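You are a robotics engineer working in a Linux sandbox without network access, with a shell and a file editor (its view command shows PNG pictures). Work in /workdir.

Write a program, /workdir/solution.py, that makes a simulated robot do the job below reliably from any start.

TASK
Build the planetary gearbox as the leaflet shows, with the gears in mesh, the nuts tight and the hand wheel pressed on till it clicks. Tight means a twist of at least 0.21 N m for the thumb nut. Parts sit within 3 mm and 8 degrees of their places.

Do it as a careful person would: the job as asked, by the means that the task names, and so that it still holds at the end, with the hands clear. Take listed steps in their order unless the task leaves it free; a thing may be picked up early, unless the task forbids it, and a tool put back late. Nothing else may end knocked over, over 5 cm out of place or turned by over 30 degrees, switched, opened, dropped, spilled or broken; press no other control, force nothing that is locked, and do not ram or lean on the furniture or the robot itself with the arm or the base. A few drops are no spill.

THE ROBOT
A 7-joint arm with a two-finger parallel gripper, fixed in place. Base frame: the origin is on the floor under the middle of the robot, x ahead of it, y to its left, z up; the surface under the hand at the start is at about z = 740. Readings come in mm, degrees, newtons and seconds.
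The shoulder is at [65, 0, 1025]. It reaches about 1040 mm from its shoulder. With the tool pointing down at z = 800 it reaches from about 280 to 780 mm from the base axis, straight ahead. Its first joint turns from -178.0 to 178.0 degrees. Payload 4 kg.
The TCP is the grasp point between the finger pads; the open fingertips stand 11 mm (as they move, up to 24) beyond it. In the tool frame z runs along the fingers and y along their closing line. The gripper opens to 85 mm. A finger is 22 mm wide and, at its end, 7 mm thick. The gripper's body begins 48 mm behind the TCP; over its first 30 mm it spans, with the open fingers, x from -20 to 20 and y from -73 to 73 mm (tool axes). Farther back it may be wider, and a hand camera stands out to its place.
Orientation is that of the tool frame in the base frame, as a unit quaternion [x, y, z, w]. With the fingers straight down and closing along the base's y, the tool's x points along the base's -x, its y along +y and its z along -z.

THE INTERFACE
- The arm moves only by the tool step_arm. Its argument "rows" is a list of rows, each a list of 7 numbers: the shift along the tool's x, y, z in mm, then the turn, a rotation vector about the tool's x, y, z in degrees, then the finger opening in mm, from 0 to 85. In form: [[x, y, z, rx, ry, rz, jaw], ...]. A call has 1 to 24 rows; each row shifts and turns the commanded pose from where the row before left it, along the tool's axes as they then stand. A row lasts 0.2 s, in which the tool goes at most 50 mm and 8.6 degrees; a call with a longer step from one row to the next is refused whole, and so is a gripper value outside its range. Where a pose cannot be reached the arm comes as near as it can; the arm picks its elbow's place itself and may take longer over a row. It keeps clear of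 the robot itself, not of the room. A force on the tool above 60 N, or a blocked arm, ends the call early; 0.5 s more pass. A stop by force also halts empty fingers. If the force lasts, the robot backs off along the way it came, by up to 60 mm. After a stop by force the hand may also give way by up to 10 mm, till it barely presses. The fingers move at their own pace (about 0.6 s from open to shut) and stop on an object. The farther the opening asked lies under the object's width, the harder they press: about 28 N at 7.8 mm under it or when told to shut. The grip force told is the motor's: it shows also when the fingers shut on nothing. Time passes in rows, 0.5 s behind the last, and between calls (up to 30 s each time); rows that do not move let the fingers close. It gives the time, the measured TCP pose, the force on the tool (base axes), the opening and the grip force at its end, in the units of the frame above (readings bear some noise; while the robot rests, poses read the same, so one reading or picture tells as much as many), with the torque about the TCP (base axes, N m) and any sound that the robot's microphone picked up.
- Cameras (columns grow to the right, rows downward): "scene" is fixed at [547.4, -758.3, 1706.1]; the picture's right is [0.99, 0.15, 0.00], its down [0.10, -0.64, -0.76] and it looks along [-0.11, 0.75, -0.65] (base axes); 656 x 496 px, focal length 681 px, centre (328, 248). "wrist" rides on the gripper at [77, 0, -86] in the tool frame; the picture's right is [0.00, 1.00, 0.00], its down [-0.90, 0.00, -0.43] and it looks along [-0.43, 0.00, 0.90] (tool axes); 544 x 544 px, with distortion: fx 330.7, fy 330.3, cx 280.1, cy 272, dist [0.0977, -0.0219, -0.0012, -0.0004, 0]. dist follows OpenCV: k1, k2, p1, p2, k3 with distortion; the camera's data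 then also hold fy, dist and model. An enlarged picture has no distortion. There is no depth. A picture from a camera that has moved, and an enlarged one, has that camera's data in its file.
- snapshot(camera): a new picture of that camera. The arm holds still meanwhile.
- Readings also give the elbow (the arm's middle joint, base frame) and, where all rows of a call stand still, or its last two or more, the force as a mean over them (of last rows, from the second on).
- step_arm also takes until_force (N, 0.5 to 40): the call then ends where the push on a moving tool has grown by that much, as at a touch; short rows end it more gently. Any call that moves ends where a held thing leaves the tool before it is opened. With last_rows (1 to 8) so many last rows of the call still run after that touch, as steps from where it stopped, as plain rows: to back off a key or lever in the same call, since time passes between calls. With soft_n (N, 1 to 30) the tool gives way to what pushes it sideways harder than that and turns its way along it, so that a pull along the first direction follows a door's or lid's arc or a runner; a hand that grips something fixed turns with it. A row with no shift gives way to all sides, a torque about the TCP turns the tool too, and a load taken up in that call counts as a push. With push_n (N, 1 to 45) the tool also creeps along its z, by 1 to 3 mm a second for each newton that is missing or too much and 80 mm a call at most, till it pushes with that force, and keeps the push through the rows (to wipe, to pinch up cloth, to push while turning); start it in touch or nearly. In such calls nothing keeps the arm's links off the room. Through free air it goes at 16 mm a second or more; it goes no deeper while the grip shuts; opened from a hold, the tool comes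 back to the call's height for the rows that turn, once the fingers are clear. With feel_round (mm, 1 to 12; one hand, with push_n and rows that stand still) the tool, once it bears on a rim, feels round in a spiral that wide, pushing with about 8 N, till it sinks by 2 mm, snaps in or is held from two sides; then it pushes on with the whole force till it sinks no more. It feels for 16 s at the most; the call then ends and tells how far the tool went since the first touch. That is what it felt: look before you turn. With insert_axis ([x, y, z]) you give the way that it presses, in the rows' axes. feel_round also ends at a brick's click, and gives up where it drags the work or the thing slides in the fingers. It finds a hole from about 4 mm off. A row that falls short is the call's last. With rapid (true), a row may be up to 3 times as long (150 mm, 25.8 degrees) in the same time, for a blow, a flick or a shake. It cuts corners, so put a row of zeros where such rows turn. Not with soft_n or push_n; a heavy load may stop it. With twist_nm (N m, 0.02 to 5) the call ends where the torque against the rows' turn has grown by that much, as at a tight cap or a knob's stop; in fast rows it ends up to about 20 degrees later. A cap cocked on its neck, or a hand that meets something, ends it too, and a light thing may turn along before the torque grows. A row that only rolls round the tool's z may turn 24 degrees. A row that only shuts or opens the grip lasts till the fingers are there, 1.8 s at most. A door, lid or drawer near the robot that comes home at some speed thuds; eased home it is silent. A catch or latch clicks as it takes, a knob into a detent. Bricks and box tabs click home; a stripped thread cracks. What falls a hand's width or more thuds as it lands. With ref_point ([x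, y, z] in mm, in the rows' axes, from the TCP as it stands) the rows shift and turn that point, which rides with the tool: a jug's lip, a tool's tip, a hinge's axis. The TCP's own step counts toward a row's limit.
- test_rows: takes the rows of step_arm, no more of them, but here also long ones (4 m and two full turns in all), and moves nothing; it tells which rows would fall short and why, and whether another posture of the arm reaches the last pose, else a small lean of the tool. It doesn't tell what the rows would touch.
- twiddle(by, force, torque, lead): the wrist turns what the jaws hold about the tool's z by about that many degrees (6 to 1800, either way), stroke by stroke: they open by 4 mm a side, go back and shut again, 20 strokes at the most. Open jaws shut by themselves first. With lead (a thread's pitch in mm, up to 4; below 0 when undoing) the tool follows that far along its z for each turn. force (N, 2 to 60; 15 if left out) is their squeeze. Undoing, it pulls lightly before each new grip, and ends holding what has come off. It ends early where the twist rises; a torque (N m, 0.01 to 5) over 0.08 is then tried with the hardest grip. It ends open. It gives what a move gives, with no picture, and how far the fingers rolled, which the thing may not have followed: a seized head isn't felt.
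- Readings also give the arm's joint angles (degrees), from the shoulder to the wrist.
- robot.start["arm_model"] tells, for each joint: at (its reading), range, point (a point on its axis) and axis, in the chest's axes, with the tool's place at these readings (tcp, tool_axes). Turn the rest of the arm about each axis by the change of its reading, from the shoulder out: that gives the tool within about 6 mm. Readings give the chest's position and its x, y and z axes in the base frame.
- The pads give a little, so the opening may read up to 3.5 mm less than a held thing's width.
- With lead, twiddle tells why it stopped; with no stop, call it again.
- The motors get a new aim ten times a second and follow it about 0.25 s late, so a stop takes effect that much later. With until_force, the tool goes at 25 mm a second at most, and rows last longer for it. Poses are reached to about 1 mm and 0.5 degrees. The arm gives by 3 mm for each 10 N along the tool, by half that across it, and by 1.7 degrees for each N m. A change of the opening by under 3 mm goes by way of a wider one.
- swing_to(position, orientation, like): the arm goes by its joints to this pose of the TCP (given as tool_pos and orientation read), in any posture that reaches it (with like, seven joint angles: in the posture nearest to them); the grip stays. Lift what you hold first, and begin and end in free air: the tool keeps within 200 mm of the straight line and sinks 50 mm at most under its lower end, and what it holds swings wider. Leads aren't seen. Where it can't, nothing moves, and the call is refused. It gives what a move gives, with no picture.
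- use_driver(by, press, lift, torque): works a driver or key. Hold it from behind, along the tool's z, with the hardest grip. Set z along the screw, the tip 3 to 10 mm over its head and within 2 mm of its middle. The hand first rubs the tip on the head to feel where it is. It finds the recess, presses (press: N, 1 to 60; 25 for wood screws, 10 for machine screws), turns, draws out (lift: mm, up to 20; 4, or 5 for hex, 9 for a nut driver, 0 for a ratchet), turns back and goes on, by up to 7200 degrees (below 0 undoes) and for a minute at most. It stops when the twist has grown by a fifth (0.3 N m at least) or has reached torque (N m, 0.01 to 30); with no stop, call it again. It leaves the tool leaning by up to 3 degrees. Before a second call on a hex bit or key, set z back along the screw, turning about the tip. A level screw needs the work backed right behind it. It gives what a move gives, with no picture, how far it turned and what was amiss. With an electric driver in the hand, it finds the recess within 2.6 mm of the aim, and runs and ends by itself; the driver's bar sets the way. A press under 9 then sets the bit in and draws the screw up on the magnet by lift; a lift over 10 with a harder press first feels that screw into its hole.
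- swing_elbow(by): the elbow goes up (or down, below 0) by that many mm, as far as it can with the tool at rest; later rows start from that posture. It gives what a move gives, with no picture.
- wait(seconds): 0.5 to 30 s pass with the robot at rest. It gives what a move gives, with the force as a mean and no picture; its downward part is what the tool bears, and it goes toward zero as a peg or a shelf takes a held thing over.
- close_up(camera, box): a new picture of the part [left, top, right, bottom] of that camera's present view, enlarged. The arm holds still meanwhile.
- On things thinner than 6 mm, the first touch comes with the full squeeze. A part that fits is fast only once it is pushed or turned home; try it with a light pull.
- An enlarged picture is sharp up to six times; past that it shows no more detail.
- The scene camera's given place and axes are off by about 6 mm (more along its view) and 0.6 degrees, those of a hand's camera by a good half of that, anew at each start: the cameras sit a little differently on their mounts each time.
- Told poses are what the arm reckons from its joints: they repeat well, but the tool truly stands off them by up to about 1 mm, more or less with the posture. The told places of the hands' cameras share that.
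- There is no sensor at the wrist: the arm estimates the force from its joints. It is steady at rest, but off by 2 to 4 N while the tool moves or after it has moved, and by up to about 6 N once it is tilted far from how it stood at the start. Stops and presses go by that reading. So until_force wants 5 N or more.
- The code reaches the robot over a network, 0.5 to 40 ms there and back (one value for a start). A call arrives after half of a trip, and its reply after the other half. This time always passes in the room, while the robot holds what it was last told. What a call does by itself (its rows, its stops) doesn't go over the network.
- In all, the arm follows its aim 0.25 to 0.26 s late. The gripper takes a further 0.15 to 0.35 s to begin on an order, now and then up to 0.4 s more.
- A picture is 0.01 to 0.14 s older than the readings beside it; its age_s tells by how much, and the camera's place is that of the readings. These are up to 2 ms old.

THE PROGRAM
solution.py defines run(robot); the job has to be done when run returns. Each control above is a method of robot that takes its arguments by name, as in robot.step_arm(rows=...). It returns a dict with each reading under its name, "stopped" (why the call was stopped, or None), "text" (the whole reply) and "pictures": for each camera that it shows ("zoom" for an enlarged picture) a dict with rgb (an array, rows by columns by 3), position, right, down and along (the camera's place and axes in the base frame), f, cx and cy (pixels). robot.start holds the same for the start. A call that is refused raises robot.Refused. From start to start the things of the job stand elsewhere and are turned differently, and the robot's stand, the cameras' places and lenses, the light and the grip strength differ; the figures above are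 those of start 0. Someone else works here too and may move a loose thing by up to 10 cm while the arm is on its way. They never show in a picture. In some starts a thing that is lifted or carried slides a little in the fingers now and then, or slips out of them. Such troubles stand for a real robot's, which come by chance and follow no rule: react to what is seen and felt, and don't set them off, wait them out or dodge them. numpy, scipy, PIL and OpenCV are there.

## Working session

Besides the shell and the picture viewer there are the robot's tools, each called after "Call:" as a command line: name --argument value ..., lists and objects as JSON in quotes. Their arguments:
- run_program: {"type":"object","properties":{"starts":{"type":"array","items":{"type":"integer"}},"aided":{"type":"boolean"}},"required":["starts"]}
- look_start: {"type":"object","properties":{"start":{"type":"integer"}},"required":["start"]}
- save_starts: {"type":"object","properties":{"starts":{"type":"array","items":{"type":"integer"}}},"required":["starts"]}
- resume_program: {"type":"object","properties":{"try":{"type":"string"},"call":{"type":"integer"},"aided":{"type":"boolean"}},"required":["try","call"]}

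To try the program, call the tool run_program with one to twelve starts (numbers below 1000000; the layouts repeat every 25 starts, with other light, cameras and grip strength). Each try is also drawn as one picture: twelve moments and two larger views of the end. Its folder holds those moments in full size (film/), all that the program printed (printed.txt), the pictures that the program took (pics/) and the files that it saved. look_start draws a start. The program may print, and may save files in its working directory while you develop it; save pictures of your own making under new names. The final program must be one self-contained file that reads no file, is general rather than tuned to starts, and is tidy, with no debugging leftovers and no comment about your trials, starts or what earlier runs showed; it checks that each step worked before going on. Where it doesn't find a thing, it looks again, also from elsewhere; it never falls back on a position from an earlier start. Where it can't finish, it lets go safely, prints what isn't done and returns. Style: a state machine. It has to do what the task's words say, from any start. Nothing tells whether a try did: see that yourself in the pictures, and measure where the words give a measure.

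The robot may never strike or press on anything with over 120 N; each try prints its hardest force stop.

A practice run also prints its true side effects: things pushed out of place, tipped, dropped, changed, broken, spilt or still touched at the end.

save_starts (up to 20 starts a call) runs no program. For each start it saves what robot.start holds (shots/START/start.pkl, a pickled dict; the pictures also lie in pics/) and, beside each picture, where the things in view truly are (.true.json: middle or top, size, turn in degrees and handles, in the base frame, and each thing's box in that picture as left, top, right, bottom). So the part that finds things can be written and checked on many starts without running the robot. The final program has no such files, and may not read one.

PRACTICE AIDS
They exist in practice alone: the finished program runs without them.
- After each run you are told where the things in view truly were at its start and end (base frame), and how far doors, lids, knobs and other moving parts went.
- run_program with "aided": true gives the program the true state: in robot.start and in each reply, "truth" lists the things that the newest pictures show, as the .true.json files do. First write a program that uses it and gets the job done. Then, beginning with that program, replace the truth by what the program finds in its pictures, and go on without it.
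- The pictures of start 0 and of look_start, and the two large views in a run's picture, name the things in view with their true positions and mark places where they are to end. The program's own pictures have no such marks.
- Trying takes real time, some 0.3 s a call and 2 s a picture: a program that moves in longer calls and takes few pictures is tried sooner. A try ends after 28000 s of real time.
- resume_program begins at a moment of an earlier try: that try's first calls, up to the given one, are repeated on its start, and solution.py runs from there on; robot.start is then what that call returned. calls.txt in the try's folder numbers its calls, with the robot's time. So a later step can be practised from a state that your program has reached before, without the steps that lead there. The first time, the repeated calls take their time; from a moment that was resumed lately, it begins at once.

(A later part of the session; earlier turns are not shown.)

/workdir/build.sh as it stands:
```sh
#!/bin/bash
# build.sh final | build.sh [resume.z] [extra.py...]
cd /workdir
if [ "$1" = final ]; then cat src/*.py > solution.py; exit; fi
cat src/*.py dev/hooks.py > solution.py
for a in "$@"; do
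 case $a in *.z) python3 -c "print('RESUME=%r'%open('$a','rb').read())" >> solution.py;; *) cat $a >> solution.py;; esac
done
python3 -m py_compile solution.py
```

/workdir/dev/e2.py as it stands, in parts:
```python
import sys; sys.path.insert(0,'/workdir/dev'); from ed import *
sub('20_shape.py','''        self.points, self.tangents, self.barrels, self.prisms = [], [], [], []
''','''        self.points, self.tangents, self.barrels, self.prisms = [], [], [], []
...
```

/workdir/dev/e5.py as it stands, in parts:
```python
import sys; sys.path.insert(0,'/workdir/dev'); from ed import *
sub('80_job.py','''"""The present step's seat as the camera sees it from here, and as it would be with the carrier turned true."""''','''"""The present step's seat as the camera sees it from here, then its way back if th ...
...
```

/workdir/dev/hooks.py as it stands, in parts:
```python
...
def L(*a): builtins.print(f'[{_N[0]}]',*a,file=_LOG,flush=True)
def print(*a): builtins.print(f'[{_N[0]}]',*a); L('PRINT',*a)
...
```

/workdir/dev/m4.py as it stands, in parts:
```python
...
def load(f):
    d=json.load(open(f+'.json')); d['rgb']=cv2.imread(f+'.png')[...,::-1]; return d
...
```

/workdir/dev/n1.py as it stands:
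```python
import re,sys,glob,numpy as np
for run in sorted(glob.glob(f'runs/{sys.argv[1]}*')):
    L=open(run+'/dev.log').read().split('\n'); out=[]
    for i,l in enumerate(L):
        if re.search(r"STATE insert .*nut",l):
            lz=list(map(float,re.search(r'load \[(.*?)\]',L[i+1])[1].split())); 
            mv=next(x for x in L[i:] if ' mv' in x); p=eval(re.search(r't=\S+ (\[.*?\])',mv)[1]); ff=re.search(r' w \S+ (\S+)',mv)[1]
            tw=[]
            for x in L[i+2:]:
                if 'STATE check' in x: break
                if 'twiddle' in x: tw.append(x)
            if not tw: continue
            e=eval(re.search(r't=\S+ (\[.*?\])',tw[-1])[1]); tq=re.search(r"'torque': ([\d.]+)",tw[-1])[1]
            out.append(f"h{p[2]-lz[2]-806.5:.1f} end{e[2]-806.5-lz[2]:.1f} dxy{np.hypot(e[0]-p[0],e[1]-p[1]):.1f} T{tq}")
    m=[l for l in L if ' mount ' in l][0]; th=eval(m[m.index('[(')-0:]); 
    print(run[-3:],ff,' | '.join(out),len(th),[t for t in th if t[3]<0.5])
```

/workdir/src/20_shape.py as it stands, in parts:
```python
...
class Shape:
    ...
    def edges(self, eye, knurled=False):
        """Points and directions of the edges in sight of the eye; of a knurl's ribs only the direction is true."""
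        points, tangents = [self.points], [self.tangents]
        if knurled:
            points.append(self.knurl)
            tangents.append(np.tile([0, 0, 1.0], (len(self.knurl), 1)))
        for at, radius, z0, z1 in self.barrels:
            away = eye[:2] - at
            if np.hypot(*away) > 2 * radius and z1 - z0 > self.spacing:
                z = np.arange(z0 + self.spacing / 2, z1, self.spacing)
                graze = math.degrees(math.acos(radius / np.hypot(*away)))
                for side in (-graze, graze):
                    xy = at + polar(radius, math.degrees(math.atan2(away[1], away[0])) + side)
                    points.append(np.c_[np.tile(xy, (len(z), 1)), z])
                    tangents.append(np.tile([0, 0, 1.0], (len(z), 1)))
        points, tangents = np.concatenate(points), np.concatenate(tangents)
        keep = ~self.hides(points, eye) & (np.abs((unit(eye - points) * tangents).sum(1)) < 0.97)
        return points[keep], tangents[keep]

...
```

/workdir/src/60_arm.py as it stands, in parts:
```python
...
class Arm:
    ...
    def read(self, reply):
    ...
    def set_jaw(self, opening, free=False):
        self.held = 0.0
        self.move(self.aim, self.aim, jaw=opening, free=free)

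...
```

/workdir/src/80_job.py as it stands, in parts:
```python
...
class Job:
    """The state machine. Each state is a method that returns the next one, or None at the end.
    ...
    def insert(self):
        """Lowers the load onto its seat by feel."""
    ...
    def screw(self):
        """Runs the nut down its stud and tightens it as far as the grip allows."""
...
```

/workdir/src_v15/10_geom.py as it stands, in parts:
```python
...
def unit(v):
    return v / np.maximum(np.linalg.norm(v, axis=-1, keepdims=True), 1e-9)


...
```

```bash
cd /workdir && python3 - <<'E'
import sys; sys.path.insert(0,'/workdir/dev'); from ed import *
sub('20_shape.py','''        points, tangents = [self.points], [self.tangents]
        if knurled:''','''        athwart = np.abs((unit(eye - self.points) * self.tangents).sum(1)) < 0.75
        points, tangents = [self.points[athwart]], [self.tangents[athwart]]
        if knurled:''')
E
ls runs/018_start110/*screw.z; cat > dev/x5.py <<'E'
def _scr(self):
    arm=self.arm; r=self.robot
    def yaw(tag):
        w=r.wait(seconds=0.5); s=r.snapshot(camera='scene'); t=[t for t in s['truth'] if t['name']=='thumb nut' and math.dist(t['centre'][:2],arm.T[:2,3])<8]
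        if not t: s=r.snapshot(camera='wrist'); t=[t for t in s['truth'] if t['name']=='thumb nut' and math.dist(t['centre'][:2],arm.T[:2,3])<8]
        L('X',tag,'Mz',w['torque'][2],'j7',w['joint angles'][6],'w',w['width'],w['finger_force'],t[0] if tag=='seat' else [(x['yaw'] if 'yaw' in x else x) for x in t])
    any(arm.screw(900,0.15) for _ in range(4)); yaw('seat')
    for tq in (0.31,0.27,0.24,0.22,0.5): ok=arm.screw(45,tq); yaw(f'tw{tq} {ok}')
    arm.set_jaw(0); yaw('shut')
    for d in [-5,-5,-10,-10,-20,10,5,5,5,5,5,5,5,5,5,5,10,10]:
        arm.read(r.step_arm(rows=[[0,0,0,0,0,d/2,0]]*2)); yaw(f'turn{d}')
    return None
Job.screw=_scr
E
./build.sh $(ls runs/018_start110/*screw.z | head -1) dev/x5.py; python3 -c "
import pickle,glob
d=pickle.load(open(sorted(glob.glob('runs/018_start110/v0*.pkl'))[-1],'rb')); print([t for t in d['truth'] if 'nut' in t['name']][0])"
```

```text
runs/018_start110/s0520_screw.z
runs/018_start110/s0556_screw.z
runs/018_start110/s0589_screw.z
{'name': 'thumb nut', 'centre': [504.0, 454.0, 813.0], 'size': [28.0, 28.0, 14.0], 'yaw': 117.0, 'tilt': 0, 'foot_top_z': [806.0, 820.0]}
```

```bash
cd /workdir && grep -c athwart src/20_shape.py && ./build.sh runs/018_start110/s0520_screw.z dev/x5.py && tail -3 solution.py | cut -c1-80
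```

```text
2
        arm.read(r.step_arm(rows=[[0,0,0,0,0,d/2,0]]*2)); yaw(f'turn{d}')
    return None
Job.screw=_scr
```

Call:
resume_program --try "018_start110" --call 520 --aided true

```text
start 110: the program ran to its end; ended at 1163 s after 84 calls; force stops 0; side effects: none; picture: runs/019_start110/film.png
truly, at the start (base frame, mm): planet carrier middle [315.0, 419.0, 759.0], turned -30.0 degrees; ring gear middle [446.0, 601.0, 748.0], turned -81.0 degrees; sun gear middle [193.0, 639.0, 773.0], turned -177.0 degrees; bearing bridge middle [730.0, 222.0, 744.0], turned 50.0 degrees; planet gear middle [228.0, 359.0, 755.0], turned 5.0 degrees; planet bush middle [389.0, 213.0, 755.0], turned 109.0 degrees; spacer middle [659.0, 70.0, 750.0], turned 111.0 degrees; planet gear middle [252.0, 503.0, 755.0], turned 110.0 degrees; planet bush middle [888.0, 323.0, 755.0], turned -9.0 degrees; spacer middle [578.0, 67.0, 750.0], turned -132.0 degrees; planet gear middle [416.0, 788.0, 755.0], turned 114.0 degrees; planet bush middle [565.0, 180.0, 755.0], turned -42.0 degrees; spacer middle [797.0, 108.0, 750.0], turned -53.0 degrees; thumb nut middle [636.0, 121.0, 747.0], turned -137.0 degrees; thumb nut middle [766.0, 50.0, 747.0], turned -45.0 degrees; thumb nut middle [511.0, 146.0, 747.0], turned -42.0 degrees
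truly, at the end (base frame, mm): planet carrier middle [529.0, 388.0, 771.0], turned -45.0 degrees; ring gear middle [520.0, 391.0, 769.0], turned -165.0 degrees; sun gear middle [523.0, 382.0, 795.0], turned 120.0 degrees; bearing bridge middle [542.0, 377.0, 802.0], turned 75.0 degrees; planet gear middle [533.0, 347.0, 776.0], turned 15.0 degrees; planet bush middle [488.0, 391.0, 776.0], turned 92.0 degrees; spacer middle [504.0, 454.0, 787.0], turned 98.0 degrees; planet gear middle [488.0, 391.0, 776.0], turned 45.0 degrees; planet bush middle [548.0, 407.0, 776.0], turned -5.0 degrees; spacer middle [471.0, 329.0, 787.0], turned -179.0 degrees; planet gear middle [548.0, 407.0, 776.0], turned 77.0 degrees; planet bush middle [533.0, 347.0, 776.0], turned 22.0 degrees; spacer middle [595.0, 363.0, 787.0], turned 5.0 degrees; thumb nut middle [636.0, 121.0, 747.0], turned -137.0 degrees; thumb nut middle [766.0, 50.0, 747.0], turned -45.0 degrees; thumb nut middle [471.0, 330.0, 813.0], turned -72.0 degrees
[604] not done: thumb nut, thumb nut, thumb nut, hand wheel
```

```bash
cd /workdir && ls runs | tail -2; grep -hE " X |twiddle" $(ls -d runs/* | tail -1)/dev.log | sed -E "s/t=.* M (\[[^]]*\]) w/M \1 w/; s/q \[[^]]*\]//; s/'lead'[^}]*//; s/the twist at the wrist rose to the torque asked for/ROSE/" | cut -c1-170
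```

```text
018_start111
019_start110
[522]   twiddle {'by': 900, 'torque': 0.15, } M [-0.02, 0.01, -0.02] w 41.6 0.0  mean force: [0.41, -0.01, -1.74] | fingers rolled: 900.0 | strokes: 6
[525]   twiddle {'by': 900, 'torque': 0.15, } M [-0.07, -0.03, 0.14] w 42.4 0.1  mean force: [0.83, 0.1, -1.12] | fingers rolled: 900.0 | strokes: 6
[527]   twiddle {'by': 900, 'torque': 0.15, } M [0.0, 0.15, 0.04] w 42.4 0.1  mean force: [0.0, 1.72, -1.3] | fingers rolled: 376.0 | strokes: 4 | stopped: ROSE
[529] X seat Mz 0.05 j7 -75.3 w 42.4 0.0 {'name': 'thumb nut', 'centre': [471.0, 330.0, 813.0], 'size': [28.0, 28.0, 14.0], 'yaw': -62.0, 'tilt': 0, 'foot_top_z': [806.0,
[531]   twiddle {'by': 45, 'torque': 0.31, } M [0.1, 0.1, 0.01] w 42.4 0.2  mean force: [0.74, 0.1, -2.13] | fingers rolled: 45.0 | strokes: 1
[533] X tw0.31 False Mz 0.02 j7 -32.2 w 42.4 0.0 [-71.0]
[534]   twiddle {'by': 45, 'torque': 0.27, } M [-0.08, 0.17, 0.05] w 41.2 0.0  mean force: [1.19, -0.86, -2.92] | fingers rolled: 45.0 | strokes: 2
[536] X tw0.27 False Mz 0.05 j7 -72.1 w 41.2 0.1 [-72.0]
[538]   twiddle {'by': 45, 'torque': 0.24, } M [-0.08, -0.04, 0.09] w 42.4 0.1  mean force: [0.45, 0.32, -0.31] | fingers rolled: 45.0 | strokes: 2
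[540] X tw0.24 False Mz 0.08 j7 -32.3 w 42.4 0.0 [-73.0]
[541]   twiddle {'by': 45, 'torque': 0.22, } M [0.13, 0.0, 0.24] w 41.6 0.0  mean force: [0.28, -0.58, -2.51] | fingers rolled: 2.0 | strokes: 2 | stopped: ROSE
[543] X tw0.22 True Mz 0.24 j7 -36.7 w 41.6 0.1 [-73.0]
[544]   twiddle {'by': 45, 'torque': 0.5, } M [0.12, 0.33, 0.05] w 41.2 0.0  mean force: [2.24, -0.18, -0.96] | fingers rolled: 45.0 | strokes: 1
[546] X tw0.5 False Mz 0.04 j7 -73.7 w 41.2 0.0 [-73.0]
[549] X shut Mz -0.09 j7 -73.7 w 28.0 19.5 [-73.0]
[552] X turn-5 Mz 0.09 j7 -69.6 w 28.0 20.0 [-73.0]
[555] X turn-5 Mz 0.14 j7 -65.5 w 27.6 20.2 [-73.0]
[558] X turn-10 Mz 0.01 j7 -57.5 w 27.2 20.1 [-72.0]
[561] X turn-10 Mz 0.13 j7 -49.3 w 27.2 19.8 [-63.0]
[564] X turn-20 Mz -0.01 j7 -32.6 w 27.2 20.1 [-42.0]
[567] X turn10 Mz 0.29 j7 -40.8 w 27.2 20.0 [-51.0]
[570] X turn5 Mz 0.0 j7 -45.0 w 27.2 20.2 [-55.0]
[573] X turn5 Mz 0.15 j7 -49.2 w 26.8 20.2 [-59.0]
[576] X turn5 Mz 0.13 j7 -52.9 w 27.2 19.7 [-63.0]
[579] X turn5 Mz 0.19 j7 -57.1 w 27.2 19.6 [-67.0]
[582] X turn5 Mz 0.22 j7 -61.0 w 27.2 19.7 [-71.0]
[585] X turn5 Mz 0.35 j7 -65.3 w 27.6 20.2 [-71.0]
[588] X turn5 Mz 0.19 j7 -69.4 w 28.0 19.8 [-71.0]
[591] X turn5 Mz 0.05 j7 -73.8 w 28.0 19.8 [-71.0]
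[594] X turn5 Mz 0.1 j7 -77.9 w 27.6 19.3 [-71.0]
[597] X turn5 Mz 0.04 j7 -81.9 w 27.2 19.4 [-72.0]
[600] X turn10 Mz 0.09 j7 -89.9 w 27.6 19.6 [-72.0]
[603] X turn10 Mz 0.28 j7 -98.4 w 28.0 19.6 [-72.0]
```

```bash
cd /workdir && cat > dev/x6.py <<'E'
def _scr(self):
    arm=self.arm; r=self.robot
    def yaw(tag,n=50,sec=0.5):
        W=[r.wait(seconds=sec) for _ in range(n)]; M=np.array([w['torque'][2] for w in W]); w=W[-1]
        s=r.snapshot(camera='wrist'); t=[t for t in s['truth'] if t['name']=='thumb nut' and math.dist(t['centre'][:2],arm.T[:2,3])<8]
        L('X',tag,f'Mz {M.mean():.3f} sd {M.std():.3f} halves {M[:n//2].mean():.3f} {M[n//2:].mean():.3f}','F',np.mean([w['wrist_force'] for w in W],0),'w',w['width'],w['finger_force'],[x['yaw'] for x in t])
    any(arm.screw(900,0.15) for _ in range(4)); yaw('seat'); yaw('long',12,5); L('X',repr(r.wait(seconds=2)['text'][:600]))
    arm.set_jaw(0); yaw('shut')
    for d in [-30,10,10,5,5,4,4,4,4,6,10,20]:
        arm.read(r.step_arm(rows=[[0,0,0,0,0,d/4,0]]*4)); yaw(f'turn{d}')
    arm.set_jaw(41); yaw('open')
    return None
Job.screw=_scr
E
./build.sh runs/018_start110/s0520_screw.z dev/x6.py
```

```text
(no output)
```

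Call:
resume_program --try "018_start110" --call 520 --aided true

```text
start 110: the program ran to its end; ended at 1905 s after 801 calls; force stops 0; side effects: none; picture: runs/020_start110/film.png
truly, at the start (base frame, mm): planet carrier middle [315.0, 419.0, 759.0], turned -30.0 degrees; ring gear middle [446.0, 601.0, 748.0], turned -81.0 degrees; sun gear middle [193.0, 639.0, 773.0], turned -177.0 degrees; bearing bridge middle [730.0, 222.0, 744.0], turned 50.0 degrees; planet gear middle [228.0, 359.0, 755.0], turned 5.0 degrees; planet bush middle [389.0, 213.0, 755.0], turned 109.0 degrees; spacer middle [659.0, 70.0, 750.0], turned 111.0 degrees; planet gear middle [252.0, 503.0, 755.0], turned 110.0 degrees; planet bush middle [888.0, 323.0, 755.0], turned -9.0 degrees; spacer middle [578.0, 67.0, 750.0], turned -132.0 degrees; planet gear middle [416.0, 788.0, 755.0], turned 114.0 degrees; planet bush middle [565.0, 180.0, 755.0], turned -42.0 degrees; spacer middle [797.0, 108.0, 750.0], turned -53.0 degrees; thumb nut middle [636.0, 121.0, 747.0], turned -137.0 degrees; thumb nut middle [766.0, 50.0, 747.0], turned -45.0 degrees; thumb nut middle [511.0, 146.0, 747.0], turned -42.0 degrees
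truly, at the end (base frame, mm): planet carrier middle [529.0, 388.0, 771.0], turned -45.0 degrees; ring gear middle [520.0, 391.0, 769.0], turned -165.0 degrees; sun gear middle [523.0, 382.0, 795.0], turned 120.0 degrees; bearing bridge middle [541.0, 377.0, 802.0], turned 75.0 degrees; planet gear middle [533.0, 347.0, 776.0], turned 15.0 degrees; planet bush middle [488.0, 391.0, 776.0], turned 92.0 degrees; spacer middle [504.0, 454.0, 787.0], turned 98.0 degrees; planet gear middle [488.0, 391.0, 776.0], turned 45.0 degrees; planet bush middle [548.0, 407.0, 776.0], turned -5.0 degrees; spacer middle [471.0, 329.0, 787.0], turned -179.0 degrees; planet gear middle [548.0, 407.0, 776.0], turned 77.0 degrees; planet bush middle [532.0, 347.0, 776.0], turned 22.0 degrees; spacer middle [595.0, 363.0, 787.0], turned 4.0 degrees; thumb nut middle [636.0, 121.0, 747.0], turned -137.0 degrees; thumb nut middle [766.0, 50.0, 747.0], turned -45.0 degrees; thumb nut middle [471.0, 330.0, 813.0], turned -72.0 degrees
[1321] not done: thumb nut, thumb nut, thumb nut, hand wheel
```

```bash
cd /workdir && grep -hE " X " $(ls -d runs/* | tail -1)/dev.log | cut -c1-520
```

```text
[578] X seat Mz 0.039 sd 0.028 halves 0.042 0.037 F [ 1.44 -0.54 -1.53] w 42.4 0.1 [-62.0]
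[591] X long Mz 0.095 sd 0.045 halves 0.068 0.122 F [ 1.75  0.26 -1.39] w 42.4 0.1 [-62.0]
[592] X 'clock: 1176.5\ntool_pos: [471.4, 328.5, 836.2]\norientation: [0.918, -0.396, -0.005, -0.007]\nwrist_force: [1.1, 1.1, -2.1]\nmean force: [1.07, 1.09, -2.13]\ntorque: [-0.04, 0.2, 0.19]\nwidth: 42.4\nfinger_force: 0.0\njoint angles: [45.7, 41.5, 12.9, 87.5, -11.9, 51.9, -75.3]\nelbow: [258.9, 195.8, 1339.1]\nchest position: [0.2, -0.1, 1024.9]\nchest axes: [[1.0, 0.0, 0.0], [0.0, 1.0, 0.0], [0.0, 0.0, 1.0]]'
[644] X shut Mz 0.156 sd 0.040 halves 0.155 0.156 F [ 1.5  -0.22 -2.17] w 26.8 19.8 [-62.0]
[696] X turn-30 Mz 0.067 sd 0.060 halves 0.076 0.058 F [ 0.75  0.7  -1.73] w 27.2 19.6 [-32.0]
[748] X turn10 Mz -0.053 sd 0.042 halves -0.061 -0.046 F [ 1.02  0.77 -1.52] w 26.8 19.2 [-42.0]
[800] X turn10 Mz -0.021 sd 0.051 halves 0.011 -0.054 F [ 1.05  0.42 -1.64] w 26.8 20.0 [-52.0]
[852] X turn5 Mz 0.066 sd 0.045 halves 0.058 0.074 F [ 1.31  0.21 -1.72] w 26.8 19.6 [-56.0]
[904] X turn5 Mz 0.059 sd 0.047 halves 0.097 0.022 F [ 0.62  0.29 -1.74] w 27.2 19.9 [-61.0]
[956] X turn4 Mz 0.083 sd 0.041 halves 0.080 0.086 F [ 1.25 -0.07 -1.52] w 27.2 20.1 [-64.0]
[1008] X turn4 Mz 0.172 sd 0.096 halves 0.246 0.098 F [ 1.16  0.01 -1.61] w 27.2 19.4 [-68.0]
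[1060] X turn4 Mz 0.107 sd 0.098 halves 0.143 0.072 F [ 1.34 -0.33 -1.46] w 27.2 19.8 [-71.0]
[1112] X turn4 Mz 0.147 sd 0.052 halves 0.167 0.127 F [ 1.57 -0.25 -1.65] w 27.6 19.7 [-72.0]
[1164] X turn6 Mz 0.053 sd 0.091 halves 0.101 0.005 F [ 0.3   2.32 -1.45] w 28.0 19.5 [-73.0]
[1216] X turn10 Mz -0.034 sd 0.047 halves -0.033 -0.036 F [ 1.77 -0.04 -1.43] w 27.6 19.9 [-72.0]
[1268] X turn20 Mz 0.104 sd 0.070 halves 0.134 0.074 F [ 0.71  0.7  -1.65] w 28.0 19.9 [-72.0]
[1320] X open Mz 0.133 sd 0.044 halves 0.162 0.104 F [ 1.76 -0.37 -2.32] w 41.2 0.0 [-72.0]
```

```bash
cd /workdir && cat > dev/x6.py <<'E'
def _scr(self):
    arm=self.arm; r=self.robot
    def yaw():
        s=r.snapshot(camera='wrist'); return [t['yaw'] for t in s['truth'] if t['name']=='thumb nut' and math.dist(t['centre'][:2],arm.T[:2,3])<8][0]
    def roll(d,jaw=0,n=2,**o): return arm.read(r.step_arm(rows=[[0,0,0,0,0,d/n,jaw]]*n,**o))
    any(arm.screw(900,0.15) for _ in range(4)); roll(-120,41,12); roll(0)
    for goal in (-40,-48,-54,-59,-64,-69):
        roll(0); roll(yaw()-goal,0,4); D=[]
        for k in range(14):
            roll(0); roll(-7); a=roll(7)['torque'][2]; b=roll(0,31,1)['torque'][2]; D.append(a-b)
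            if k==0: y0=yaw()
        L('X',goal,y0,yaw(),f'{np.mean(D):.3f} +- {np.std(D)/14**.5:.3f}')
    roll(0); roll(yaw()+40,0,4)
    for jaw in (25.5,24.5,23.5,22,0):
        roll(-40,36,5); roll(0,jaw); w=roll(70,jaw,14); L('X stall',jaw,w['width'],w['finger_force'],yaw()); roll(0,36); roll(-30,36,4)
    for k in range(2):
        roll(0,36); roll(-72,36,9); roll(0); roll(72,0,3); L('X fast',yaw())
    roll(0,41)
    return None
Job.screw=_scr
E
./build.sh runs/018_start110/s0520_screw.z dev/x6.py
```

```text
(no output)
```

Call:
resume_program --try "018_start110" --call 520 --aided true

```text
start 110: the program ran to its end; ended at 1505 s after 420 calls; force stops 0; side effects: none; picture: runs/021_start110/film.png
truly, at the start (base frame, mm): planet carrier middle [315.0, 419.0, 759.0], turned -30.0 degrees; ring gear middle [446.0, 601.0, 748.0], turned -81.0 degrees; sun gear middle [193.0, 639.0, 773.0], turned -177.0 degrees; bearing bridge middle [730.0, 222.0, 744.0], turned 50.0 degrees; planet gear middle [228.0, 359.0, 755.0], turned 5.0 degrees; planet bush middle [389.0, 213.0, 755.0], turned 109.0 degrees; spacer middle [659.0, 70.0, 750.0], turned 111.0 degrees; planet gear middle [252.0, 503.0, 755.0], turned 110.0 degrees; planet bush middle [888.0, 323.0, 755.0], turned -9.0 degrees; spacer middle [578.0, 67.0, 750.0], turned -132.0 degrees; planet gear middle [416.0, 788.0, 755.0], turned 114.0 degrees; planet bush middle [565.0, 180.0, 755.0], turned -42.0 degrees; spacer middle [797.0, 108.0, 750.0], turned -53.0 degrees; thumb nut middle [636.0, 121.0, 747.0], turned -137.0 degrees; thumb nut middle [766.0, 50.0, 747.0], turned -45.0 degrees; thumb nut middle [511.0, 146.0, 747.0], turned -42.0 degrees
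truly, at the end (base frame, mm): planet carrier middle [529.0, 388.0, 771.0], turned -45.0 degrees; ring gear middle [520.0, 391.0, 769.0], turned -165.0 degrees; sun gear middle [523.0, 382.0, 795.0], turned 120.0 degrees; bearing bridge middle [541.0, 377.0, 802.0], turned 75.0 degrees; planet gear middle [533.0, 347.0, 776.0], turned 15.0 degrees; planet bush middle [488.0, 391.0, 776.0], turned 92.0 degrees; planet gear middle [488.0, 391.0, 776.0], turned 45.0 degrees; planet bush middle [548.0, 407.0, 776.0], turned -5.0 degrees; spacer middle [471.0, 329.0, 787.0], turned -179.0 degrees; planet gear middle [548.0, 407.0, 776.0], turned 77.0 degrees; planet bush middle [532.0, 347.0, 776.0], turned 22.0 degrees; spacer middle [595.0, 363.0, 787.0], turned 4.0 degrees; thumb nut middle [636.0, 121.0, 747.0], turned -137.0 degrees; thumb nut middle [766.0, 50.0, 747.0], turned -45.0 degrees; thumb nut middle [471.0, 330.0, 813.0], turned -74.0 degrees; hand wheel middle [708.0, 38.0, 749.0], turned -137.0 degrees
[940] not done: thumb nut, thumb nut, thumb nut, hand wheel
```

```bash
cd /workdir && grep -hE " X " $(ls -d runs/* | tail -1)/dev.log | cut -c1-200
```

```text
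[590] X -40 -40.0 -41.0 0.029 +- 0.010
[651] X -48 -47.0 -47.0 0.044 +- 0.010
[712] X -54 -54.0 -54.0 0.084 +- 0.010
[773] X -59 -58.0 -58.0 0.117 +- 0.010
[834] X -64 -64.0 -64.0 0.156 +- 0.010
[895] X -69 -68.0 -68.0 0.225 +- 0.010
[902] X stall 25.5 27.6 5.7 -50.0
[908] X stall 24.5 28.0 9.8 -57.0
[914] X stall 23.5 28.0 12.4 -62.0
[920] X stall 22 27.6 13.5 -65.0
[926] X stall 0 26.8 19.4 -72.0
[933] X fast -73.0
[938] X fast -74.0
```

```bash
cd /workdir && wc -l src/*.py && cat build.sh
```

```text
   89 src/10_geom.py
  153 src/20_shape.py
  218 src/25_parts.py
  110 src/30_view.py
   86 src/40_fit.py
  191 src/50_find.py
  116 src/55_hunt.py
  195 src/60_arm.py
  269 src/70_bench.py
  440 src/80_job.py
 1867 total
#!/bin/bash
# build.sh final | build.sh [resume.z] [extra.py...]
cd /workdir
if [ "$1" = final ]; then cat src/*.py > solution.py; exit; fi
cat src/*.py dev/hooks.py > solution.py
for a in "$@"; do
 case $a in *.z) python3 -c "print('RESUME=%r'%open('$a','rb').read())" >> solution.py;; *) cat $a >> solution.py;; esac
done
python3 -m py_compile solution.py
```

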